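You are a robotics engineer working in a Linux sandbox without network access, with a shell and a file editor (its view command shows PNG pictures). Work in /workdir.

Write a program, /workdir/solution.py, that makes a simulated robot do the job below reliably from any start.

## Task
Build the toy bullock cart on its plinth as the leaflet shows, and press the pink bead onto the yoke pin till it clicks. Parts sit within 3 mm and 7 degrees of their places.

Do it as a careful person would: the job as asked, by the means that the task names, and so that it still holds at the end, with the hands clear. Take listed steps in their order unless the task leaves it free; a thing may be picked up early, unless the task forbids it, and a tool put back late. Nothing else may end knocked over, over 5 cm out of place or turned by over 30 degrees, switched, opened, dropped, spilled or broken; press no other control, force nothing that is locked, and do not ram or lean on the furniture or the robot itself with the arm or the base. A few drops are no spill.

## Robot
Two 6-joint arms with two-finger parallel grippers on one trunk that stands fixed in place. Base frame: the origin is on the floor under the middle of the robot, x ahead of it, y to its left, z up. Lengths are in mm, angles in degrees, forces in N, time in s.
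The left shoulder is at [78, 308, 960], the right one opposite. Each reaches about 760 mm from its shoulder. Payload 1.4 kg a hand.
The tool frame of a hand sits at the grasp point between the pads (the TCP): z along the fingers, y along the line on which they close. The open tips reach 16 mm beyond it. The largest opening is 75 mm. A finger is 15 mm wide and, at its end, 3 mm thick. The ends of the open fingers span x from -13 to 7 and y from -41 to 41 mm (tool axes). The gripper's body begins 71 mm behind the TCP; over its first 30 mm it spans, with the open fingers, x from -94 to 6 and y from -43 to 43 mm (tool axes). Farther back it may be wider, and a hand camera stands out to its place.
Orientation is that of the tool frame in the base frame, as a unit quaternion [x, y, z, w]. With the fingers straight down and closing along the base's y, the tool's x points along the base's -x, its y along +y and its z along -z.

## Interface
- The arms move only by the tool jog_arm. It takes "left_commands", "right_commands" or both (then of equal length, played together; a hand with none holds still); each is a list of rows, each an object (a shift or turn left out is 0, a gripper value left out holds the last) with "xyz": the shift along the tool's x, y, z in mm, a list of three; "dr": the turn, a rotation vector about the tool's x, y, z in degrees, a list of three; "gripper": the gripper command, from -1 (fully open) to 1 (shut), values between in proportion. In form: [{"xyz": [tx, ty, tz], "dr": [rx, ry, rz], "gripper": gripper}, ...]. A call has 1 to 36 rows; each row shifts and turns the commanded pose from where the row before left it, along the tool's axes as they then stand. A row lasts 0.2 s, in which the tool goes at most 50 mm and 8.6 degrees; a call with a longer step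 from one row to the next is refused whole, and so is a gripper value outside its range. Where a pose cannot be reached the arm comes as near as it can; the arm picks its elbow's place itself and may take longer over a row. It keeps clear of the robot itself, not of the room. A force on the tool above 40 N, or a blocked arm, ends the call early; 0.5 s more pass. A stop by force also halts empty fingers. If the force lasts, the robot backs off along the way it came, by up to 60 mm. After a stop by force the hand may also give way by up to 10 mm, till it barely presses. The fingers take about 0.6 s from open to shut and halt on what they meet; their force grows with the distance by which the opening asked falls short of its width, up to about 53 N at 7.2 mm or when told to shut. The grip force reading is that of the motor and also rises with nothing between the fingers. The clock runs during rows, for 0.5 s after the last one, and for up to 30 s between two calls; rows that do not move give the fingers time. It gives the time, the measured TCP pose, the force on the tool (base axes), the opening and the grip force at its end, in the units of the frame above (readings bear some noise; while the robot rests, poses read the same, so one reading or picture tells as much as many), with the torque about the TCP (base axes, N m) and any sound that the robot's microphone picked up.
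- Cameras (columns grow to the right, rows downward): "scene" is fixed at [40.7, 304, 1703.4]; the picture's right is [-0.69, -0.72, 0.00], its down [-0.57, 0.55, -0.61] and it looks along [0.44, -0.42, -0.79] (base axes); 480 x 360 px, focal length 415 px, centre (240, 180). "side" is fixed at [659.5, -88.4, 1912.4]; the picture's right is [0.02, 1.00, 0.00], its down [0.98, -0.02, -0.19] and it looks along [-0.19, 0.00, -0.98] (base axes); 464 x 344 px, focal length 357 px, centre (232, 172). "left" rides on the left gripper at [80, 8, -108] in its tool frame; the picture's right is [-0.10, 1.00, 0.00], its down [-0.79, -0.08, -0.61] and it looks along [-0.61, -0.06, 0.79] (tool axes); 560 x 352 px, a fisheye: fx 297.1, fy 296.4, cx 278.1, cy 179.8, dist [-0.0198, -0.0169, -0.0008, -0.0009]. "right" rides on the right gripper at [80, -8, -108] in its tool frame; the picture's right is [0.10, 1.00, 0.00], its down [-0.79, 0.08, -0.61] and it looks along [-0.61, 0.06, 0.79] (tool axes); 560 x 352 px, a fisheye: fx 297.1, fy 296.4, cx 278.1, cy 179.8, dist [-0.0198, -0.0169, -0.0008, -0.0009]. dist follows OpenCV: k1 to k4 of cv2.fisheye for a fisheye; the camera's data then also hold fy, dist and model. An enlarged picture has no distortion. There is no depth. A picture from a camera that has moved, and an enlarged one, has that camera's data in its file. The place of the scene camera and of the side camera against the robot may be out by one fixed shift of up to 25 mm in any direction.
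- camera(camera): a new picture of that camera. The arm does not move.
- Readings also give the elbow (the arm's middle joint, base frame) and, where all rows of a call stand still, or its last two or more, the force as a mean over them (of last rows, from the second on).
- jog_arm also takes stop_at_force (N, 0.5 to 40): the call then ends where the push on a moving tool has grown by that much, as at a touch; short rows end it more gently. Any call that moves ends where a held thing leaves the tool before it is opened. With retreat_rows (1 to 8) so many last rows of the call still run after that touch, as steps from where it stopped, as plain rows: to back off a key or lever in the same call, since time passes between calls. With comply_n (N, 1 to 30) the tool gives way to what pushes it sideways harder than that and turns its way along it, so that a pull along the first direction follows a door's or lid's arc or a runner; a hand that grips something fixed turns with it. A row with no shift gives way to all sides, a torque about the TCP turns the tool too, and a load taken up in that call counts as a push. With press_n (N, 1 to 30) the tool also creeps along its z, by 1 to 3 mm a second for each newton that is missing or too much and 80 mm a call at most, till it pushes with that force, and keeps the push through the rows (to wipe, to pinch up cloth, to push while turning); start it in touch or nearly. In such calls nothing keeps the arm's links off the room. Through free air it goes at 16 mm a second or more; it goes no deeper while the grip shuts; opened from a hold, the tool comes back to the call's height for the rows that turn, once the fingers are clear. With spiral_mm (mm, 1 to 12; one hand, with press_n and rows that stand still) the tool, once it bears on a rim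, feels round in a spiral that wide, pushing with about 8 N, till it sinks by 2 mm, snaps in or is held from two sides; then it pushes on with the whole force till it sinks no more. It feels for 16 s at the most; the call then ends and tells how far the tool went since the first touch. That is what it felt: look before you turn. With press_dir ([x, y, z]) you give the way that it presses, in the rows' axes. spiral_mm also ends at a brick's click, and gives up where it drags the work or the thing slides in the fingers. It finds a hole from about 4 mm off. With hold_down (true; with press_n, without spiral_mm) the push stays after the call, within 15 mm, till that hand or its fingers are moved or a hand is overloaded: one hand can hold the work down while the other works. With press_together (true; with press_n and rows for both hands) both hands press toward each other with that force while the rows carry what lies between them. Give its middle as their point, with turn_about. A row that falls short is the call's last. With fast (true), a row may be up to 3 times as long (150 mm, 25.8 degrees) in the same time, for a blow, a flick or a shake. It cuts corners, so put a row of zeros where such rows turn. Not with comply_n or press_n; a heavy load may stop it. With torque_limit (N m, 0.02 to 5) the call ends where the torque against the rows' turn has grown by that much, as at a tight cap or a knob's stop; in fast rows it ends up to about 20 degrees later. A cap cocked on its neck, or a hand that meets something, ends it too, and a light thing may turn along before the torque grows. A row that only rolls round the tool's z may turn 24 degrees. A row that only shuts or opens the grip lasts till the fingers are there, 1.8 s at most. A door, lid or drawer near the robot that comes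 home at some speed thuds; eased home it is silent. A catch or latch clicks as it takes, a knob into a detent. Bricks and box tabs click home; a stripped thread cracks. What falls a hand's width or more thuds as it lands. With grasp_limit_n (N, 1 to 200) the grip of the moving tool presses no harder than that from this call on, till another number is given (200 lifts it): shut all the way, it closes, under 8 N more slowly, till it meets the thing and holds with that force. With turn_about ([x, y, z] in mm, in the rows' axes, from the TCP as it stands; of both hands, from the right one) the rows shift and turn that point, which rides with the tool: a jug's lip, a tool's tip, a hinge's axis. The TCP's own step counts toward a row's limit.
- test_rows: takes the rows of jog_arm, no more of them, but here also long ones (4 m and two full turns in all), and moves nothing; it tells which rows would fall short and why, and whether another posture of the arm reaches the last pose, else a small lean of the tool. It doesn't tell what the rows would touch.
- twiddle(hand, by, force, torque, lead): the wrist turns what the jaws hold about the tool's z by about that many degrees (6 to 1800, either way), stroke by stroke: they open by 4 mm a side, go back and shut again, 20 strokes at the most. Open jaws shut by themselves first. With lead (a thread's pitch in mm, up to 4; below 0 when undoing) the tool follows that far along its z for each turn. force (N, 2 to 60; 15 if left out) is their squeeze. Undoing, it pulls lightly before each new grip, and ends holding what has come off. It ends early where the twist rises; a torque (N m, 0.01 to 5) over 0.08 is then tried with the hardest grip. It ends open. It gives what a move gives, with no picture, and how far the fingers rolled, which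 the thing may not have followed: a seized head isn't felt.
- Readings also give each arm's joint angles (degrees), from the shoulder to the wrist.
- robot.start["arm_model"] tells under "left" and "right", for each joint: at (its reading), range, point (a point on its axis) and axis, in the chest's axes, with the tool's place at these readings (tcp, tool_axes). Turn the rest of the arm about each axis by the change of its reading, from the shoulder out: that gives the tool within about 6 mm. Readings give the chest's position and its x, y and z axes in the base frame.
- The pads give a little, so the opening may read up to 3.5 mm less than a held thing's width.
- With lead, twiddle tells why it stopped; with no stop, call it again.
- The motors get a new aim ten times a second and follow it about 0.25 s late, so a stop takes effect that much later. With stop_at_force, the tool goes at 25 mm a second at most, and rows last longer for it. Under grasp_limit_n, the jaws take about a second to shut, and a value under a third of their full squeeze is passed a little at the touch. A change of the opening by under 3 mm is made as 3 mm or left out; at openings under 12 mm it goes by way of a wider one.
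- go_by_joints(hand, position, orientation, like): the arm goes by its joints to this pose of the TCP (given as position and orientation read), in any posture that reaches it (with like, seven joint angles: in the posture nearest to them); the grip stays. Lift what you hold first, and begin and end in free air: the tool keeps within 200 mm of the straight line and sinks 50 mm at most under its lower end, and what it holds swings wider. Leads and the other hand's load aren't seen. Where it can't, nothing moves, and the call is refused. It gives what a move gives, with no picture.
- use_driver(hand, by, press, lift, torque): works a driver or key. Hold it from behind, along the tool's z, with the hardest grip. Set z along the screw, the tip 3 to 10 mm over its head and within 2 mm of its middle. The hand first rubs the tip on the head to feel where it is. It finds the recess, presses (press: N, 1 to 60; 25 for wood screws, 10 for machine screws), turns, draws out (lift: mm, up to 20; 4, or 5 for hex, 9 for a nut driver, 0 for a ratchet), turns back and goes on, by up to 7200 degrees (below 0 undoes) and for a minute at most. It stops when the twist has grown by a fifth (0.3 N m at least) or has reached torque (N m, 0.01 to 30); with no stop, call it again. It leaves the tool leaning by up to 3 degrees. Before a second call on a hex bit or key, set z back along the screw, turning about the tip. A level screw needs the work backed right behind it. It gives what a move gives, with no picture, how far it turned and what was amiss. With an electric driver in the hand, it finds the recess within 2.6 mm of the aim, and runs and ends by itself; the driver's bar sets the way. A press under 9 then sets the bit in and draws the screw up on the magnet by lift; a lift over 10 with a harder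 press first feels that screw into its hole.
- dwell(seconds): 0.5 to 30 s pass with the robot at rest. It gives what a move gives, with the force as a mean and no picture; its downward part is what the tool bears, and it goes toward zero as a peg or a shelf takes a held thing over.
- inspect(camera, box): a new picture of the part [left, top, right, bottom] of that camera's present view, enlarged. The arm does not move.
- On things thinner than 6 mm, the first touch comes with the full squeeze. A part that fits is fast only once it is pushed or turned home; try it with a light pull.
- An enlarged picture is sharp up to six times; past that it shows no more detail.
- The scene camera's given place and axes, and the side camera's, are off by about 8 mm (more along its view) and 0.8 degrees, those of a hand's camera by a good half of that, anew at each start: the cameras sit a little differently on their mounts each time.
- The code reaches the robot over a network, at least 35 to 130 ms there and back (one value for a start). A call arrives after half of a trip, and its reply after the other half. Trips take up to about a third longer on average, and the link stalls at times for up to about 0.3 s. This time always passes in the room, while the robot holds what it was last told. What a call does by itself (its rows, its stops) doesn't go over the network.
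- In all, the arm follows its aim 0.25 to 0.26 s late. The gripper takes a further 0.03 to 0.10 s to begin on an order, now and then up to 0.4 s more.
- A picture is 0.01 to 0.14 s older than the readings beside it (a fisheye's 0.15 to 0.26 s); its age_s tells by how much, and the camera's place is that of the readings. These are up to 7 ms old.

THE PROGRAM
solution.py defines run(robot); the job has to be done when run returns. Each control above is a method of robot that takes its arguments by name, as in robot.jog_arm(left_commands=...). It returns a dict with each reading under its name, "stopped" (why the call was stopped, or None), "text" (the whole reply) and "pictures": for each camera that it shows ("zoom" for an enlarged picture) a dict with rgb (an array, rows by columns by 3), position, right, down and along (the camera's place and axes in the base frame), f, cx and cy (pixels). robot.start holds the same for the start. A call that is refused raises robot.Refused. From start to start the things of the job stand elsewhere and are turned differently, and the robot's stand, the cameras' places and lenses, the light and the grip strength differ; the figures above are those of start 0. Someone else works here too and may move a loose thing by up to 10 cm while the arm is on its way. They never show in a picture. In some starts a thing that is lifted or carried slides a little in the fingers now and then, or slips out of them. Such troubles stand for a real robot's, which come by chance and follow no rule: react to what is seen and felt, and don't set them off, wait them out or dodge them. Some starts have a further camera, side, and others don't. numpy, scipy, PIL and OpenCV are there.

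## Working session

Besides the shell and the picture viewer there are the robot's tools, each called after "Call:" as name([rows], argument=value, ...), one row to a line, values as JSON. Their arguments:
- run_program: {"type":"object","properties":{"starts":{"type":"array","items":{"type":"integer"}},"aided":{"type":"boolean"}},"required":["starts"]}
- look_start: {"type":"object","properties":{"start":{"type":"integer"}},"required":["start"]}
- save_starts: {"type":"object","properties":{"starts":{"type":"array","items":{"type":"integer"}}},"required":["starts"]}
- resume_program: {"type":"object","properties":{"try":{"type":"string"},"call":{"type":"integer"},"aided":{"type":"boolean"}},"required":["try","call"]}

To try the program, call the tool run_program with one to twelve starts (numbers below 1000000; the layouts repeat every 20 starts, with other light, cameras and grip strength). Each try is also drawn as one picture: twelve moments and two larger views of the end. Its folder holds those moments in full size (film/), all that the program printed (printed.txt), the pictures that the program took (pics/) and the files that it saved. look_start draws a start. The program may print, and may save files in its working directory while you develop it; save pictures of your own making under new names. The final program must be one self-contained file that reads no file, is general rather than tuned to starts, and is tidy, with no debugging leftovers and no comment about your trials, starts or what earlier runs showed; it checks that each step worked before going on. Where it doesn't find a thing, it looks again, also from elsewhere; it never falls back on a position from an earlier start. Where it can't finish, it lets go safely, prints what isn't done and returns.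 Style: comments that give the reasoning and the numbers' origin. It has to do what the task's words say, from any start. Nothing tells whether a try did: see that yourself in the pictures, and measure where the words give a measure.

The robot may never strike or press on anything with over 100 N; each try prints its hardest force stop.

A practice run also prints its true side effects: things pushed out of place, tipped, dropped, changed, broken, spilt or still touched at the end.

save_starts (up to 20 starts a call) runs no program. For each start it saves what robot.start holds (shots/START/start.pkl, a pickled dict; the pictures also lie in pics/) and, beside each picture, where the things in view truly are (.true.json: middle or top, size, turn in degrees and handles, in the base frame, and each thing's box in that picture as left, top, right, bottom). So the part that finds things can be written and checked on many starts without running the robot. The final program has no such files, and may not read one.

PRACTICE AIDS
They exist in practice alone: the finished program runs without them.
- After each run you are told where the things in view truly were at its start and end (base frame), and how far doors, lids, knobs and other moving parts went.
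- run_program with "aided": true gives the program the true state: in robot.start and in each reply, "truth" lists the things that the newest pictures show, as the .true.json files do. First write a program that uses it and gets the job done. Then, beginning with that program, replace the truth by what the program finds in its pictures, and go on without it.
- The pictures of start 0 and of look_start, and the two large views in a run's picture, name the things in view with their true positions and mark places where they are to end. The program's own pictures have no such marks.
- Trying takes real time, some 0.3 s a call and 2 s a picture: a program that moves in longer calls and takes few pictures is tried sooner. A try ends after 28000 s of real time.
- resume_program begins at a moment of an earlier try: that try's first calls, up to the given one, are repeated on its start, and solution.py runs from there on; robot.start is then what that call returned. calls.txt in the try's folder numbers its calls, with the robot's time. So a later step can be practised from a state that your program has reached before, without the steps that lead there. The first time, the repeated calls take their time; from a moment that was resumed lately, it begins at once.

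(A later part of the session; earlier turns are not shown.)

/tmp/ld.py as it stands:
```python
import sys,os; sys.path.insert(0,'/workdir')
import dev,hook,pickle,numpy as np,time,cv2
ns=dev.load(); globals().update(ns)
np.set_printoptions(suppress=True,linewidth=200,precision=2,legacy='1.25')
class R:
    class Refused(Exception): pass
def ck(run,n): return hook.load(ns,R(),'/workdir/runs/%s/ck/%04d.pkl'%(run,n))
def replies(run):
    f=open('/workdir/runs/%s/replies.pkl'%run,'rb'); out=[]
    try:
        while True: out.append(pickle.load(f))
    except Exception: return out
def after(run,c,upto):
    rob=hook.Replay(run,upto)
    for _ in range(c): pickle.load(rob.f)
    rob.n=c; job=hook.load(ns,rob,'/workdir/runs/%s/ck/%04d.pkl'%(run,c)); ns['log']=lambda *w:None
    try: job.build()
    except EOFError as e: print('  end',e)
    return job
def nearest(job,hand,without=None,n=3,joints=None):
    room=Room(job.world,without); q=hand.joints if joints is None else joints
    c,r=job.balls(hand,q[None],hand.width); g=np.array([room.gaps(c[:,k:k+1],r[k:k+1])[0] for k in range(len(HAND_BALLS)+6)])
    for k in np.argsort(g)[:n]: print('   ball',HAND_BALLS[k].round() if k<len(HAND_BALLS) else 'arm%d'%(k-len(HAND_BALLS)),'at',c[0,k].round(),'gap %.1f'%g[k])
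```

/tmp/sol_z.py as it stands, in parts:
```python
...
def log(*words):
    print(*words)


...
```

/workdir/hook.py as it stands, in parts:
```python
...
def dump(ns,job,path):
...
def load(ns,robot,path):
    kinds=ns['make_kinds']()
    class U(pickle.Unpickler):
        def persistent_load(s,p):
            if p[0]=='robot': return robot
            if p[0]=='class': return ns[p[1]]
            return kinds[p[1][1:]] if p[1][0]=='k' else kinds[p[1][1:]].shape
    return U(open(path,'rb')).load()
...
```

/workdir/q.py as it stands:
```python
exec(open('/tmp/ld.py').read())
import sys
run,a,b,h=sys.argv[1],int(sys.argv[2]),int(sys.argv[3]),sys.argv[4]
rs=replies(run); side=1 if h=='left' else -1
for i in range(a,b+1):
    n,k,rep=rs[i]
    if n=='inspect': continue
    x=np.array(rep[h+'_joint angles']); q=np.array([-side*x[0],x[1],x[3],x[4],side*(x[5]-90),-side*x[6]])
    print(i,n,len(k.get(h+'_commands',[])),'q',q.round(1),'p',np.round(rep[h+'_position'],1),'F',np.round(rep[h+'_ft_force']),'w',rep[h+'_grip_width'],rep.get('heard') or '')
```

```bash
cd /workdir && sed -n 1,202p src/b_parts.py
```

```text
# ---------------------------------------------------------------- what things look like
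# Sizes in mm, measured in enlarged pictures of the parts.

# Usual colour (RGB), and how much brightness and hue vary with the light (as logarithms).
PAINTS = {
    'unknown': (90, 90, 90, 1.2, 0.6),
    'table': (82, 102, 119, 0.4, 0.1),
    'tray': (157, 119, 79, 0.3, 0.09),
    'maroon': (84, 42, 34, 0.35, 0.15),
    'black': (30, 22, 20, 0.5, 0.17),
    'hole': (50, 26, 13, 0.5, 0.4),
    'peg': (165, 128, 86, 0.35, 0.11),
    'orange': (215, 113, 44, 0.25, 0.2),
    'red': (130, 42, 28, 0.35, 0.28),
    'yellow': (160, 118, 33, 0.35, 0.27),
    'green': (50, 92, 49, 0.35, 0.2),
    'blue': (49, 69, 119, 0.35, 0.2),
    'pink': (176, 68, 107, 0.35, 0.2),
    'white': (186, 175, 159, 0.3, 0.08),
    'paper': (180, 170, 159, 0.3, 0.08),
    'brass': (100, 80, 42, 0.5, 0.22),
    'skin': (145, 85, 50, 0.3, 0.15),
    'grey': (66, 63, 62, 0.6, 0.08),
}
PAINT_NUMBER = {name: number for number, name in enumerate(PAINTS)}

TABLE_TOP = 740
TRAY_HEIGHT = 16
PLINTH_HALF = np.array([138, 64])
SLAB, POST_TOP = ~15.50, ~66.00          # heights of the plinth's top and of its posts
POCKET_X, POCKET_Y, POCKET_FLOOR = ~62.00, ~38.00, ~9.50
BED_X = ~-71.60                        # where the middle of the bed lies on the plinth
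PEG_X = ~51.40                         # the plinth's pegs, from the middle of the bed
DECK, DECK_HALF = ~8.98, np.array([60, 30])       # thickness of the bed, and half its length and width
STAKE_X, STAKE_Y, RIDER_X = ~43.98, ~22.50, ~22.01
AXLE_Z, PIN_Y = ~-7.65, ~59.42            # the axle's height, and the cross holes in it
HUB, BOLSTER = ~9.90, ~30.08             # half the length of a hub, and of the block that it rests against
YOKE_X, POLE_TOP, SEAT_TOP = ~165.10, ~8.35, ~14.24
STAKE_TOP = ~39.83
BACK = ~47.55                          # height of the axis of a bullock's body


def peg(length, radius=2.5):
    """The profile of a peg with a pointed end, up to the shoulder at height 0."""
    return [(0, -length, 'peg'), (~1.38, -length, 'peg'), (radius, ~1.46 - length, 'peg'), (radius, 0, 'peg')]


def plinth_shape():
    (long, wide), half_x, half_y = PLINTH_HALF, ~35.50, ~13.50
    back, front = POCKET_X - half_x, POCKET_X + half_x
    solids = [box('maroon', (-long, back), (-wide, wide), (0, SLAB)), box('maroon', (front, long), (-wide, wide), (0, SLAB)),
              box('maroon', (back, front), (-wide, wide), (0, POCKET_FLOOR))]
    for ys in ((-wide, -POCKET_Y - half_y), (half_y - POCKET_Y, POCKET_Y - half_y), (POCKET_Y + half_y, wide)):
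        solids.append(box('maroon', (back, front), ys, (POCKET_FLOOR, SLAB)))
    for side, zs in itertools.product((1, -1), ((~0.08, ~1.70), (~10.88, ~12.29))):       # lines of the painted band
        solids.append(box('peg', (-135, 135), (side * wide, side * (wide + 0.05)), zs))
    for x in (BED_X - PEG_X, BED_X + PEG_X):
        solids.append(Lathe('black', [(~9.19, SLAB), (~7.63, ~21.39), (~5.84, ~39.26), (~7.64, ~58.57), (~7.95, POST_TOP),
                                      (2.6, POST_TOP), (2.6, ~73.13, 'peg'), (1.5, 74.7, 'peg'), (0, 74.7, 'peg')], shift(x, 0, 0)))
    solids.append(Lathe('black', [(~6.29, SLAB), (~4.41, ~22.24), (~2.87, ~38.53), (~4.60, ~58.88), (~5.61, POST_TOP), (0, POST_TOP)],
                        shift(BED_X + YOKE_X, 0, 0)))
    return Shape(solids, 1.5, 3)


def bed_shape():
    (long, wide), pole, block, seat, stub, pin = DECK_HALF, ~5.12, ~7.51, ~3.01, ~4.87, ~2.46
    solids = [box('orange', (-long, long), (-wide, wide), (0, DECK)),
              box('orange', (long, 234 - long), (-pole, pole), (0, POLE_TOP)),
              box('maroon', (-block, block), (-BOLSTER, BOLSTER), (~-15.82, 0)),
              box('peg', (YOKE_X - seat, YOKE_X + seat), (-seat, seat), (POLE_TOP, SEAT_TOP)),
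              Lathe('peg', [(pin, SEAT_TOP), (pin, ~23.26), (1.6, 25), (0, 25)], shift(YOKE_X, 0, 0))]
    for side in (1, -1):
        solids += [Lathe('peg', [(stub, BOLSTER), (stub, ~68.39), (3, 71), (0, 71)], along(side * Y, (0, 0, AXLE_Z))),
                   mouth((0, side * PIN_Y, AXLE_Z + stub - 0.1), ~2.08)]
        solids += [mouth((x, y, DECK), ~2.91) for x, y in ((side * PEG_X, 0), (side * RIDER_X, 0), (0, side * STAKE_Y),
                                                        (STAKE_X, side * STAKE_Y), (-STAKE_X, side * STAKE_Y))]
    return Shape(solids)


def wheel_shape():
    inner, side, tyre, outer, bore, nose, belly = ~33.83, ~3.97, ~2.99, ~41.34, ~6.40, ~8.27, ~10.69
    shoulder, lip = ~2.41, ~40.26
    solids = [Lathe('red', [(inner, -side), (lip, -side), (outer, -tyre), (outer, tyre, 'black'), (lip, side), (inner, side),
                            (inner, -side)]),
              Lathe('green', [(bore, -HUB), (nose, -HUB), (belly, -shoulder), (belly, shoulder), (nose, HUB), (bore, HUB),
                              (bore, -HUB)])]
    for angle in np.arange(8) * 45 * DEG:
        way = np.array([np.cos(angle), np.sin(angle), 0])
        solids.append(rod('yellow', 10 * way, inner * way, ~2.17))
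    return Shape(solids, 1.5)


def linchpin_shape():
    pin, length, top = ~1.88, ~10.96, ~18.18
    return Shape([Lathe('brass', [(0, -length), (~0.42, -length), (pin, ~-9.94), (pin, 0), (~4.73, 0), (~5.62, ~1.41), (~5.93, ~13.45),
                                  (~3.97, top), (0, top)])], 0.6, 1.5)


def stake_shape(paint):
    return Shape([Lathe(paint, peg(9) + [
        (~5.78, 0), (~5.82, ~3.99), (~4.70, ~7.69, 'black'), (~5.61, ~11.70), (~5.86, ~26.07), (~4.90, ~31.95), (~5.48, ~35.53, 'black'),
        (~5.53, ~35.59), (~6.02, STAKE_TOP), (~2.39, STAKE_TOP), (~2.59, ~48.97, 'peg'), (~0.62, 52, 'peg'), (0, 52, 'peg')])], 0.8, 2)


def churn_shape():
    return Shape([Lathe('blue', peg(9) + [
        (~7.89, 0), (~12.12, ~5.63), (~13.70, ~13.89), (~13.38, ~16.99, 'white'), (~12.13, ~21.99), (~5.98, ~30.43), (~6.81, ~35.01),
        (~9.11, ~39.53), (~9.47, ~45.95), (0, 47)])])


def driver_shape():
    top = ~64.45
    return Shape([Lathe('white', peg(9) + [
        (~10.92, 0), (~11.96, ~5.98), (~10.42, ~20.04), (~10.28, ~23.86, 'pink'), (~10.98, ~34.04), (~4.96, ~40.92), (~7.18, ~43.78, 'skin'),
        (~7.97, ~53.33, 'skin'), (~8.98, ~53.08, 'pink'), (~12.15, ~57.24, 'pink'), (~9.76, top, 'pink'), (0, top, 'pink')])])


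def bead_shape():
    top = ~19.07
    return Shape([Lathe('pink', [(0, 0), (~2.69, 0, 'hole'), (~6.39, 0), (~7.58, ~3.48), (~7.47, ~13.99), (~6.07, ~15.77), (~3.43, top),
                                 (0, top)])], 0.6, 1.5)


def rail_shape():
    return Shape([box('green', (-56, 56), (-6, 6), (0, 8))] + [mouth((x, 0, 8), ~2.75) for x in (-STAKE_X, 0, STAKE_X)])


def yoke_shape():
    long, wide, high, hole = ~57.81, ~5.70, ~6.67, ~3.33
    return Shape([box('blue', (-long, long), (-wide, wide), (0, high)), box('hole', (-hole, hole), (-hole, hole), (high, high + 0.04))])


def bullock_shape():
    long, wide, base = ~34.40, ~13.03, ~6.64
    solids = [box('green', (-long, long), (-wide, wide), (0, base)),
              Lathe('white', [(0, ~-37.72), (~7.62, ~-36.77), (~12.35, ~-31.29), (~13.70, ~-17.76), (~14.11, ~-15.85, 'yellow'),
                              (~14.15, ~2.20, 'red'), (~13.64, ~4.06, 'yellow'), (~13.68, ~17.03), (~12.15, ~24.72), (0, ~37.16)],
                    along(X, (0, 0, BACK))),
              ball('white', (~13.16, 0, ~62.35), ~7.78),
              rod('white', (~20.85, 0, ~49.59), (~45.58, 0, ~54.70), ~7.92, ~7.30),
              Lathe('white', [(0, ~-1.93), (~3.97, 0), (~8.46, ~7.07), (~5.07, ~23.40), (~4.36, ~27.40, 'black'), (0, 24, 'black')],
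                    along((1, 0, ~-0.62), (~44.94, 0, ~60.72))),
              rod('black', (~-39.39, 0, ~49.51), (~-39.58, 0, ~25.95), 1.3)]
    for side in (1, -1):
        horn = [(~48.12, side * ~4.40, ~62.57), (~48.11, side * ~10.83, ~68.79), (~48.07, side * ~11.20, ~77.50), (~49.17, side * ~6.34, 85)]
        solids += [rod('orange', horn[i], horn[i + 1], 2.6 - 0.6 * i, 2 - 0.6 * i) for i in range(3)]
        solids += [Lathe('white', [(~3.75, base), (~3.55, ~10.47, 'black'), (~2.95, ~19.56), (~5.59, 42)], shift(x, side * ~6.98, 0))
                   for x in (~19.90, ~-24.00)]
    return Shape(solids, 1.3)


# The trays: origin in the middle of the top; x runs from the near edge to the far one.
LEFT_HOLES = [(~-110.05, ~65.11), (~-110.04, ~0.04)]
RIGHT_HOLES = [(~-85.12, ~-49.90), (~-85.26, ~-108.16)]
BED_AT = (65, 60, 20)
WHEELS_AT = [(-50, 65.5, 29.2), (-50, -59.5, 29.2)]
STAKES_AT = [(x, y, 0) for x in (-105.5, -55.5) for y in (105, 55, 5)]       # the first and the last are yellow
RAILS_AT = [(-0.5, 63, 8), (44.5, 63, 8)]
YOKE_AT = (89.5, 63.5, 8)
TRAY_HALF = np.array([140, 135])


def tray_shape(holes, radius, battens):
    return Shape([box('tray', *np.outer(TRAY_HALF, (-1, 1)), (-TRAY_HEIGHT, 0))] + [mouth((x, y, 0), radius) for x, y in holes]
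                 + [box('tray', xs, (y - 3, y + 3), (0, height)) for xs, y, height in battens], 2, 4)


def left_tray_shape():
    return tray_shape(LEFT_HOLES, ~2.48, [((~29.78, ~100.30), y, BED_AT[2]) for y in (~26.59, ~97.05)])


def right_tray_shape():
    return tray_shape(RIGHT_HOLES, ~3.26, [((~-18.69, ~108.78), y, YOKE_AT[2]) for y in (~40.96, ~85.80)])


# A finger in tool axes, with its pad at y = 0. Each level is z, then the spans in x and in y.
FINGER = np.array([(-71, -85, 7, 3, 23), (-56.2, -69.3, 8.5, 3.2, 22.5), (-12.8, -31.8, 8, 0.85, 5.9), (14.6, -7.2, 7, 0, 2.4),
                   (16, -3.4, 4.7, 0, 1.8)])


def finger_spans(z):
    return [np.interp(z, FINGER[:, 0], span) for span in FINGER.T[1:]]


def finger_shape(side):
    rings = [[(x, side * y, level[0]) for x in level[1:3] for y in level[3:]] for level in FINGER]
    return Shape([Block('grey', low + high) for low, high in zip(rings, rings[1:])], 1, 3)


def palm_shape():
    """The gripper's body, with the camera on its stalk and the motor that rolls it."""
    return Shape([box('grey', (-94, 6), (-50, 50), (-90, -71)), rod('grey', (-44, 0, -90), (-44, 0, -200), 29),
                  box('grey', (-20, 76), (-9, 9), (-124, -114))], 8, 8)


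def leaflet_shape():
    """A board that leans back on a stand. The origin is the middle of its lower edge."""
    wide, back, high = ~210.00, ~143.00, ~270.00
    return Shape([Block('paper', [(x + thick, y, z) for x, z in ((0, 0), (back, high)) for thick in (0, 3) for y in (-wide, wide)]),
                  box('paper', (3, ~190.00), (-wide, wide), (0, 3))], 4, 8)
```

```bash
cd /workdir && awk -F'[][ ]' '$2>=862 && $2<=900' runs/033_start44/log.txt | grep -v "look \|views" | cut -c1-170; python q.py 033_start44 868 878 right; python q.py 033_start44 891 899 right; grep -h "slipped\|held up\|blocked" runs/03[23]_start*/log.txt | cut -c1-140
```

```text
[863 1729/3117]    roll 0 of 18 0.7 left -170.0
[863 1729/3117]    roll 6 of 18 0.7 left -175.0
[863 1729/3118]    roll 12 of 18 0.76 left -175.7
[863 1729/3118]    roll 18 of 18 0.78 left -178.6
[863 1729/3118] fit rail at [440.   9. 856.] z [ 0.11 -0.05 -0.99] q [ 47.  44.  66.  65.  -8. -97.]
[863 1729/3118]    rooms [13.5 20.  20.  20. ] [0.  0.  0.4 1.8]
[865 1734/3132]    miss [[0.65, 2.59, 54.15], [0.7, 2.5, 51.34]] was [[-3.2, 3.4, 52.6], [-3.1, 3.2, 49.7]] [ 0.8 -1.8  0.1] sd [0.41 0.49 0.89]
[867 1741/3148]    miss [[0.92, 2.63, 55.97], [0.97, 2.45, 52.86]] was [[0.7, 3.0, 54.6], [0.7, 2.9, 51.8]] [ 0.8 -2.   0.1] sd [0.46 0.36 0.33]
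[868 1744/3154]       trim [[-1.4, -1.7, -16.7], [-1.5, -1.9, -15.8]] [0.   1.15 0.   0.   0.   0.  ] False
[869 1746/3157]       trim [[-0.7, -0.6, -7.7], [-0.9, -0.8, -6.9]] [0. 0. 0. 0. 0. 0.] True
[870 1746/3159]    miss [[1.03, 0.67, 19.66], [1.03, 1.02, 19.06]] was [[0.2, 0.8, 19.9], [0.2, 1.2, 19.1]] [-0.8 -0.4 -0.2] sd [0.2  0.24 0.39]
[871 1746/3164]    miss [[1.05, 0.79, 19.58], [1.05, 1.14, 18.96]] was [[1.0, 0.7, 19.7], [1.0, 1.0, 19.1]] [-0.9 -0.4 -0.2] sd [0.29 0.24 0.26]
[871 1746/3164]       trim [[-1.3, -0.1, -7.4], [-1.5, -0.4, -6.8]] [ 0.    0.    0.02  0.    0.29 -0.22] False
[872 1750/3169]       trim [[-1.5, -2.3, -8.1], [-1.3, -1.9, -8.0]] [-0.05  0.    0.    0.2   0.    0.23] False
[873 1751/3172]       trim [[0.4, -0.7, -9.5], [0.4, -0.7, -9.6]] [ 0.    0.    0.   -0.35 -0.24  0.  ] False
[874 1752/3174]       trim [[-2.3, -2.3, -11.2], [-2.4, -2.4, -10.8]] [-0.    0.    0.39  0.    0.04  0.  ] False
[875 1754/3177]       trim [[-0.4, -0.3, -7.1], [-0.4, -0.4, -6.7]] [ 0.    0.    0.   -0.17  0.02  0.  ] False
[876 1755/3180]       trim [[-2.8, -3.0, -9.2], [-2.8, -3.0, -8.6]] [-0.    0.    0.67  0.    0.    0.  ] False
[878 1759/3188]    stabbed [[1.09, 8.64, 13.25], [1.09, 8.86, 12.56]] lag [-0.  -0.6  2.4 -0.6  0.  -0.1]
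[879 1765/3209]    wiggled [[-2.63, 6.49, 8.98], [-2.6, 7.74, 10.5]]
[880 1765/3213]    miss [[-1.97, 5.63, 9.75], [-1.95, 6.98, 10.98]] was [[-3.3, 6.6, 9.7], [-3.3, 7.9, 10.9]] [ 0.1  0.8 -0.9] sd [0.31 0.35 0.71]
[881 1765/3221]    miss [[-1.94, 5.82, 9.16], [-1.92, 7.15, 10.53]] was [[-2.0, 5.6, 9.8], [-2.0, 7.0, 11.0]] [ 0.1  0.9 -0.9] sd [0.31 0.27 0.3 ]
[883 1770/3235]    miss [[-1.47, 7.86, 21.63], [-1.46, 9.23, 22.51]] was [[-2.0, 8.8, 23.9], [-2.0, 10.2, 25.1]] [ 0.6  0.6 -0.9] sd [0.34 0.37 0.73]
[884 1770/3240]    miss [[-1.42, 7.66, 21.32], [-1.4, 8.89, 22.57]] was [[-1.5, 7.9, 21.6], [-1.5, 9.2, 22.5]] [ 0.3  0.8 -0.8] sd [0.32 0.28 0.29]
[886 1778/3257]    miss [[-1.11, 7.15, 22.34], [-1.08, 8.72, 23.83]] was [[-1.1, 7.8, 22.8], [-1.1, 9.0, 23.9]] [ 0.5  1.  -1. ] sd [0.53 0.31 0.32]
[886 1778/3257]       trim [[-3.3, -6.5, -10.1], [-4.2, -7.8, -11.6]] [ 0.   -0.    1.79  0.   -0.73 -1.07] False
[887 1781/3262]       trim [[-0.7, -2.4, -4.4], [-1.2, -3.0, -5.5]] [ 0.    0.    0.    0.48 -0.4  -0.54] False
[888 1782/3265]       trim [[-0.8, -2.6, -5.4], [-0.7, -2.4, -6.1]] [-0.04  0.    0.    0.29 -0.27  0.  ] False
[889 1784/3267]       trim [[-0.5, 0.6, -6.0], [-0.3, 0.8, -6.2]] [ 0.    0.    0.   -0.33  0.26  0.17] False
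[890 1785/3270]       trim [[-0.9, -1.1, -7.0], [-0.9, -1.2, -7.5]] [0. 0. 0. 0. 0. 0.] True
[891 1785/3272]    miss [[0.66, 2.43, 20.86], [0.66, 2.54, 21.37]] was [[0.0, 1.4, 19.2], [0.0, 1.4, 19.7]] [-1.1  0.3 -0.1] sd [0.19 0.21 0.32]
[892 1785/3277]    miss [[0.75, 2.05, 20.65], [0.75, 2.23, 21.24]] was [[0.7, 2.4, 20.9], [0.7, 2.5, 21.4]] [-1.   0.4 -0.1] sd [0.29 0.21 0.23]
[892 1785/3277]       trim [[-1.8, -1.3, -8.4], [-1.9, -1.4, -9.0]] [0.   0.   0.   0.18 0.14 0.  ] False
[893 1789/3281]       trim [[-0.7, -0.6, -8.6], [-0.8, -0.7, -9.4]] [ 0.01  0.    0.   -0.14  0.    0.  ] False
[894 1790/3283]       trim [[-3.2, -3.4, -13.3], [-3.3, -3.6, -13.9]] [-0.    0.67  0.68  0.    0.    0.  ] False
[895 1792/3286]       trim [[-3.2, -3.6, -11.3], [-3.3, -3.7, -11.8]] [ 0.    0.    0.79  0.   -0.03  0.  ] False
[896 1793/3287]       trim [[-0.4, -1.9, -4.9], [-0.4, -1.9, -5.6]] [ 0.    0.    0.    0.15 -0.34  0.  ] False
[897 1794/3290]       trim [[-1.7, -2.0, -6.9], [-1.7, -2.0, -7.0]] [-0.02  0.    0.    0.32  0.    0.  ] False
[899 1798/3300]    stabbed [[4.77, 8.13, 11.6], [4.79, 8.3, 9.76]] lag [ 0.1 -0.3  1.   0.8  1.1  0.1]
[900 1804/3324]    wiggled [[-1.88, 1.76, 3.47], [-1.87, 2.93, 4.32]]
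868 jog_arm 6 q [ 47.1  45.2  61.6  69.5  -6.8 -97. ] p [432.3   8.5 899.2] F [-0.  0.  2.] w 11.3 
869 jog_arm 4 q [ 47.1  46.5  61.3  69.7  -6.9 -96.9] p [432.3   7.9 890.7] F [-2. -1. -1.] w 11.3 
872 jog_arm 3 q [ 47.1  46.5  61.   69.8  -6.5 -97.4] p [432.1   9.6 891.5] F [-3. -3. -2.] w 11.3 
873 jog_arm 4 q [ 47.1  46.5  60.6  70.7  -6.4 -97.1] p [430.7   7.7 893.4] F [-2. -2. -0.] w 11.3 
874 jog_arm 4 q [ 47.1  46.5  60.4  70.2  -6.7 -97.1] p [433.2   9.7 894.7] F [-1. -2. -1.] w 11.3 
875 jog_arm 4 q [ 47.1  46.5  61.3  69.9  -6.7 -97.1] p [431.7   7.4 890.7] F [-1. -2. -1.] w 11.3 
876 jog_arm 4 q [ 47.1  46.5  60.9  69.5  -6.7 -97.1] p [433.9   9.6 892.6] F [2. 3. 0.] w 11.3 
877 jog_arm 3 q [ 47.1  46.5  60.9  69.6  -6.7 -97.1] p [433.4   9.7 892.4] F [-2. -3. -2.] w 11.3 
878 jog_arm 9 q [ 47.1  47.2  61.6  67.4  -6.7 -97. ] p [436.8  13.2 884.1] F [6. 6. 4.] w 11.3 
893 jog_arm 3 q [ 47.   47.3  59.2  71.6  -6.1 -97.3] p [431.3   9.1 892.8] F [-2. -0. -1.] w 11.3 
894 jog_arm 3 q [ 47.   47.2  58.4  71.6  -6.1 -97.3] p [433.9  11.5 896.7] F [-0. -1.  0.] w 11.3 
895 jog_arm 4 q [ 47.   47.4  58.5  71.4  -6.1 -97.3] p [433.9  11.5 895. ] F [-1.  0.  1.] w 11.3 
896 jog_arm 3 q [ 47.1  47.4  59.9  70.7  -6.1 -97.3] p [431.4   9.9 889. ] F [-4. -3. -2.] w 11.3 
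897 jog_arm 4 q [ 47.1  47.4  59.6  70.8  -6.4 -97.3] p [432.8  10.  890.5] F [-3. -4. -1.] w 11.3 
898 jog_arm 3 q [ 47.   47.4  59.   71.   -6.4 -97.3] p [434.4  10.7 893.5] F [-3. -3. -1.] w 11.3 
899 jog_arm 9 q [ 47.   47.7  61.4  67.3  -7.5 -97.3] p [439.6  11.8 882.1] F [5. 6. 4.] w 11.3 
[51 130/234]       nudge blocked [ 0.  -0.1  1.7  0.   0.   0.4]
[95 210/398]       nudge blocked [ 0.   1.6 -0.1  0.2  0.   0. ]
[106 223/417]       nudge blocked [ 0.3  0.7 -0.3  3.4 -0.6  0.1]
[140 296/523]       nudge blocked [0.  0.9 0.  1.8 0.5 0.2]
[27 85/157]       nudge blocked [ 0.9 -0.1  1.9 -1.   0.   0. ]
[33 92/169]       nudge blocked [ 0.1 -0.1  2.2 -0.5  0.1  0. ]
[36 94/175]       nudge blocked [ 0.3  0.   1.8  0.2 -0.   0. ]
[146 322/554] TROUBLE the bullock slipped out of the right hand
[184 401/674]       nudge blocked [ 0.1  0.   1.5 -0.2 -0.1 -0.1]
[197 414/699]       nudge blocked [ 0.   0.   1.4 -0.8  0.  -0.1]
[218 435/740]       nudge blocked [ 0.1 -0.1  1.8  0.1  0.   0.1]
[271 514/876]       nudge blocked [ 0.   0.8 -1.4  0.8 -0.1  0.2]
[523 904/1555]       nudge blocked [-0.1  0.2  1.5 -0.7 -0.1  0. ]
[526 906/1559]       nudge blocked [ 0.  -0.7  1.8 -0.9  0.  -0.1]
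[690 1169/1987]       nudge blocked [-0.1 -0.8  1.9 -1.2 -0.1 -0.3]
[1011 1770/3304]       nudge blocked [ 0.1  0.  -1.6  1.3  0.3  0. ]
[1017 1775/3328]       nudge blocked [ 0.   0.5 -2.1  1.2 -0.   0. ]
[1023 1781/3356]       nudge blocked [-0.1 -0.2 -1.4  1.   0.   0. ]
[1067 1836/3501]       nudge blocked [ 0.1 -0.1 -1.6  0.9  0.   0. ]
[88 207/366]       nudge blocked [ 0.1 -0.1 -1.8  1.8  0.   0. ]
[819 1638/2968]       nudge blocked [ 0.   0.3 -1.6  0.8 -0.1  0. ]
[827 1648/2980]       nudge blocked [ 0.  -0.5  2.6 -1.6  0.2 -0. ]
[835 1659/2998]       nudge blocked [ 0.1  0.   1.9 -0.1  0.   0. ]
[841 1667/3009]       nudge blocked [ 0.   0.1  2.2 -0.7  0.   0. ]
[1184 2631/4696]       nudge blocked [-0.6  0.5  0.2 -1.7  0.   0. ]
[1191 2640/4716]       nudge blocked [ 0.   0.5 -1.8  0.6 -0.1 -0.1]
```

```bash
cd /workdir && cat > /tmp/s2.py <<'E'
import re,pickle,numpy as np,os
np.set_printoptions(suppress=True,linewidth=200,precision=2)
out=[]
for run in ('032_start59','032_start46','033_start44','033_start48'):
    Q={}; f=open(f'/workdir/runs/{run}/replies.pkl','rb'); i=0; last={}
    try:
        while True:
            n,k,rep=pickle.load(f)
            if 'left_joint angles' in rep:
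                for h,side in (('left',1),('right',-1)):
                    x=np.array(rep[h+'_joint angles']); last[h]=np.array([-side*x[0],x[1],x[3],x[4],side*(x[5]-90),-side*x[6]])
            Q[i]=(n,[h for h in ('left','right') if h+'_commands' in k],dict(last)); i+=1
    except EOFError: pass
    seq=0; prev=-9
    for l in open(f'/workdir/runs/{run}/log.txt'):
        m=re.match(r'\[(\d+) \S+\] +trim .*\] \[([^\]]*)\] False',l)
        if m:
            n=int(m[1]); ask=np.array(m[2].split(),float)
            if Q[n+1][0]!='jog_arm': continue
            h=Q[n+1][1][0]; seq+=n-prev>3; prev=n
            out.append((run,seq,n,ask*(abs(ask)>0.03),Q[n+1][2][h]-Q[n][2][h],Q[n][2][h]))
pickle.dump(out,open('/tmp/nudges.pkl','wb'))
A=np.array([o[3] for o in out]); D=np.array([o[4] for o in out]); S=np.array([hash(o[:2]) for o in out]); q=np.array([o[5] for o in out])
print(len(out))
for j in range(6):
    un=A[:,j]==0; same=S[1:]==S[:-1]
    a=same&un[:-1]&un[1:]; b=same&un[:-1]&~un[1:]
    E=D[:,j]-A[:,j]
    big=abs(D[:-1,j])>0.15
    print('J',j+1,'unasked n',un.sum(),'rms %.2f mean %.2f'%(np.sqrt(np.mean(D[un,j]**2)),D[un,j].mean()),'| asked rms %.2f'%np.sqrt(np.mean(E[~un]**2)),
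      '| after drift: next drift',(a&big).sum(),'%.2f'%np.mean((np.sign(D[:-1,j])*D[1:,j])[a&big]),'next miss',(b&big).sum(),'%.2f'%np.mean((np.sign(D[:-1,j])*E[1:])[b&big]),'size %.2f'%np.mean(abs(D[:-1,j])[un[:-1]&big]))
for j in (1,2,3):
  for k in range(6):
    if k!=j:
        s=(A[:,j]==0)&(abs(A[:,k])>0.1)
        print('J',j+1,'drift when J',k+1,'asked: n',s.sum(),'rms %.2f'%np.sqrt(np.mean(D[s,j]**2)),'signed %.2f'%np.mean(D[s,j]*np.sign(A[s,k])))
for lo,hi in ((30,55),(55,65),(65,80),(80,130)):
    s=(q[:,2]>lo)&(q[:,2]<=hi); u=s&(A[:,2]==0); print(lo,hi,s.sum(),'J3 drift rms %.2f mean %.2f'%(np.sqrt(np.mean(D[u,2]**2)),D[u,2].mean()),'asked rms %.2f'%np.sqrt(np.mean((D-A)[s&~u,2]**2)), 'J4 asked rms %.2f'%np.sqrt(np.mean((D-A)[s&(A[:,3]!=0),3]**2)))
E
python /tmp/s2.py 2>/dev/null
```

```text
1194
J 1 unasked n 1052 rms 0.08 mean -0.01 | asked rms 0.31 | after drift: next drift 61 0.04 next miss 7 0.20 size 0.21
J 2 unasked n 845 rms 0.07 mean -0.01 | asked rms 0.53 | after drift: next drift 17 0.11 next miss 7 0.36 size 0.29
J 3 unasked n 809 rms 0.30 mean -0.01 | asked rms 0.58 | after drift: next drift 108 0.31 next miss 25 0.58 size 0.52
J 4 unasked n 418 rms 0.28 mean -0.01 | asked rms 0.43 | after drift: next drift 55 0.17 next miss 34 0.27 size 0.38
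J 5 unasked n 417 rms 0.07 mean 0.00 | asked rms 0.34 | after drift: next drift 3 0.03 next miss 6 0.01 size 0.28
J 6 unasked n 687 rms 0.06 mean -0.01 | asked rms 0.28 | after drift: next drift 1 0.30 next miss 2 0.52 size 0.34
J 2 drift when J 1 asked: n 38 rms 0.11 signed -0.00
J 2 drift when J 3 asked: n 309 rms 0.10 signed -0.02
J 2 drift when J 4 asked: n 548 rms 0.08 signed 0.01
J 2 drift when J 5 asked: n 543 rms 0.07 signed -0.00
J 2 drift when J 6 asked: n 335 rms 0.06 signed 0.00
J 3 drift when J 1 asked: n 38 rms 0.18 signed -0.03
J 3 drift when J 2 asked: n 285 rms 0.41 signed -0.09
J 3 drift when J 4 asked: n 514 rms 0.30 signed -0.02
J 3 drift when J 5 asked: n 515 rms 0.30 signed 0.00
J 3 drift when J 6 asked: n 357 rms 0.32 signed 0.01
J 4 drift when J 1 asked: n 13 rms 0.16 signed 0.08
J 4 drift when J 2 asked: n 130 rms 0.42 signed 0.02
J 4 drift when J 3 asked: n 121 rms 0.42 signed -0.05
J 4 drift when J 5 asked: n 277 rms 0.30 signed 0.01
J 4 drift when J 6 asked: n 252 rms 0.19 signed -0.02
30 55 172 J3 drift rms 0.65 mean 0.03 asked rms 1.02 J4 asked rms 0.53
55 65 258 J3 drift rms 0.30 mean -0.09 asked rms 0.54 J4 asked rms 0.40
65 80 392 J3 drift rms 0.17 mean 0.01 asked rms 0.46 J4 asked rms 0.41
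80 130 365 J3 drift rms 0.06 mean -0.01 asked rms 0.41 J4 asked rms 0.41
```

```bash
cd /workdir && cat ed.py && sed -n 1,40p src/a_geometry.py && cat fake.py | head -60
```

```text
def edit(p,*pairs):
    p=p if '/' in p or p.endswith('.py') else [f for f in __import__('glob').glob('/workdir/src/%s*.py'%p)][0]
    s=open(p).read()
    for pair in pairs:
        if len(pair)==3:
            a,z,b=pair; assert s.count(a)==1,(p,a,s.count(a)); i=s.index(a); j=s.index(z,i+1) if z else len(s); s=s[:i]+b+s[j:]
        else:
            a,b=pair; assert s.count(a)==1,(p,a,s.count(a)); s=s.replace(a,b)
    open(p,'w').write(s)
import collections
import itertools

import cv2
import numpy as np
from scipy.spatial import ConvexHull, cKDTree
from scipy.spatial.distance import cdist
from scipy.spatial.transform import Rotation

X, Y, Z = np.eye(3)
DEG = np.pi / 180


class Trouble(Exception):
    """A step didn't go as planned; the message tells what was seen or felt."""


# ---------------------------------------------------------------- poses (4 x 4 matrices, mm)

def unit(v):
    v = np.asarray(v, float)
    return v / np.maximum(np.linalg.norm(v, axis=-1, keepdims=True), 1e-12)


def frame(rotation=np.eye(3), position=(0, 0, 0)):
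    """A pose, or a stack of poses, from rotation matrices and positions."""
    rotation, position = np.asarray(rotation, float), np.asarray(position, float)
    pose = np.zeros(np.broadcast_shapes(rotation.shape[:-2], position.shape[:-1]) + (4, 4))
    pose[..., :3, :3], pose[..., :3, 3], pose[..., 3, 3] = rotation, position, 1
    return pose


def shift(*position):
    return frame(position=position[0] if len(position) == 1 else position)


def turn(axis, angle=1.0):
    """The turn about an axis by an angle in radians, or by each of an array of angles."""
    vector = np.asarray(angle, float)[..., None] * np.asarray(axis, float)
    return frame(Rotation.from_rotvec(vector.reshape(-1, 3)).as_matrix().reshape(vector.shape[:-1] + (3, 3)))
"""offline stand-in: exact kinematics + constant error, ray-cast pictures, parts stick to the fingers"""
import sys,time; sys.path.insert(0,'/workdir')
import dev,numpy as np,cv2,pickle
NS=dev.load(); globals().update(NS)
class Fake:
    class Refused(Exception): pass
    def __init__(s,start,render=True):
        s.start=dev.pk('/workdir/shots/%d/start'%start); s.W=W=World(); L=dev.pk('/workdir/layouts')[start]; s.t=0; s.render=render; s.n=0
        lo=L['tb'][1]; W.table.shape=Shape([box('table',(lo[0],lo[0]+900),(lo[1],lo[1]+1185),(-1,0))],50,100)
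        for k,t in enumerate([W.table,W.leaflet,W.left_tray,W.right_tray,W.plinth]+W.parts):
            t.parent=None; t.local=L[k][1] if k in L else shift(680,-520,740); W.scenery.append(t)
        s.h={n:Hand(W,s,n) for n in('left','right')}; rng=np.random.default_rng(start)
        for h in s.h.values():
            h.errors=np.r_[h.LASTING*rng.normal(size=6)*.7*render,np.zeros(6)]; h.stand(h.joints,75); h.cmd=link_poses(h.side,h.joints)[-1]; h.q=h.joints.copy(); h.w=75
        s.fixed={n:camera_pose(p) for n,p in s.start['pictures'].items()}
    def reply(s):
        r=dict(stopped=None,text='',t=s.t)
        for n,h in s.h.items():
            T=link_poses(h.side,h.q)[-1]; q=(h.q/DEG).round(1)
            r.update({n+'_position':T[:3,3],n+'_orientation':Rotation.from_matrix(T[:3,:3]).as_quat(),n+'_grip_width':h.w,n+'_ft_force':np.zeros(3),n+'_joint angles':[-h.side*q[0],q[1],0,q[2],q[3],90+h.side*q[4],-h.side*q[5]]})
        for n,h in s.h.items(): h.take_in(r)
        return r
    def jog_arm(s,**k):
        for n,h in s.h.items():
            h.n=TICK*np.random.normal(size=6)*s.render; hist=[]
            for row in k.get(n+'_commands',[]):
                assert np.linalg.norm(row.get('xyz',0))<=50 and np.linalg.norm(row.get('dr',0))<=8.6
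                h.cmd=h.cmd@small_pose(np.r_[np.array(row.get('dr',[0,0,0]))*DEG,row.get('xyz',[0,0,0])]); q=joints_for(h.side,h.cmd); s.t+=.2
                if np.all(np.isfinite(q)): hist.append(q)
                if 'gripper' in row and len(hist): h.q=np.clip(h.q,q-BAND+h.n,q+BAND+h.n)
                if 'gripper' in row:
                    s.reply(); w=75*(1-row['gripper'])/2
                    if w>h.w and h.held: h.held.hand_over(None); h.held=None
                    if w<h.w and not h.held:
                        for t in s.W.parts+[s.W.plinth]:
                            x,y,z=carry(inverse(h.pose())@t.pose(),t.shape.points).T; b,f,i,_=finger_spans(z); m=(z<16)&(z>-60)&(x>b)&(x<f)&(abs(y)<h.w/2+1)
                            if m.sum()>5 and (y-i)[m].max()-(y+i)[m].min()>w:
                                hi,lo=(y-i)[m].max(),(y+i)[m].min(); w=hi-lo; t.hand_over(h); t.local=shift(0,-(hi+lo)/2,0)@t.local; h.held=t; break
                    h.w=w; s.t+=.5
            if hist:
                H=np.array([getattr(h,'c0',hist[0])]+hist+hist[-1:]*2); h.c0=hist[-1]
                for a,b,c in zip(H,H[1:],H[2:]):
                    q=.2*a+.6*b+.2*c; h.q=h.q+np.where((b-a)*(c-b)<-1e-5,.7,1)*(np.clip(h.q,q-BAND+h.n,q+BAND+h.n)-h.q)
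        s.t+=.6; return s.reply()
    def dwell(s,seconds): s.t+=seconds; return s.reply()
    def inspect(s,camera,box):
        p=s.start['pictures'][camera]; b=np.array(box,float).reshape(2,2)-[p['cx'],p['cy']]; s.t+=.1
        if camera in s.h:
            h=s.h[camera]; given=h.reading@h.camera.mount; true=h.pose()@h.camera.mount; size=np.array([560,560])
            c=np.array([(x,y) for x in b[:,0] for y in b[:,1]]); r=np.linalg.norm(c,axis=1,keepdims=True); c=c/r*np.tan(np.minimum(r/p['f'],1.1))
        else: given=s.fixed[camera]; true=shift(8,-10,5)@given; size=np.array(p['rgb'].shape[1::-1]); c=b/p['f']
        f=(size/np.ptp(c,axis=0)).min(); cc=size/2-f*(c.min(0)+c.max(0))/2; im=np.zeros((size[1],size[0],3),np.uint8)
        if s.render:
            px=np.argwhere(np.ones(size[::-1]//2))[:,::-1]*2+1.; rays=unit(np.c_[(px-cc)/f,np.ones(len(px))])@true[:3,:3].T; D=np.full(len(px),1e5); C=np.full((len(px),3),120.)
            for t in s.W.scenery:
                v=t.middle()-true[:3,3]; d=np.linalg.norm(v); m=np.flatnonzero(rays@v>(np.sqrt(d*d-t.shape.reach**2) if d>t.shape.reach else -1e9))
                if len(m):
                    dist,_,pa,no=Stage([(t.shape,t.pose())],true[:3,3]).cast(rays[m]); k=dist<D[m]; D[m[k]]=dist[k]; C[m[k]]=PAINT_TABLE[pa[k],:3]*(.75+.35*abs(no[k]@unit([.3,.2,1])))[:,None]
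            im=cv2.resize(cv2.GaussianBlur(np.clip(C,0,255).reshape(*size[::-1]//2,3),(0,0),.5),tuple(size),interpolation=cv2.INTER_CUBIC).clip(0,255).astype(np.uint8)
        return dict(pictures=dict(zoom=dict(rgb=im,f=f,cx=cc[0],cy=cc[1],position=given[:3,3],right=given[:3,0],down=given[:3,1],along=given[:3,2])))
```

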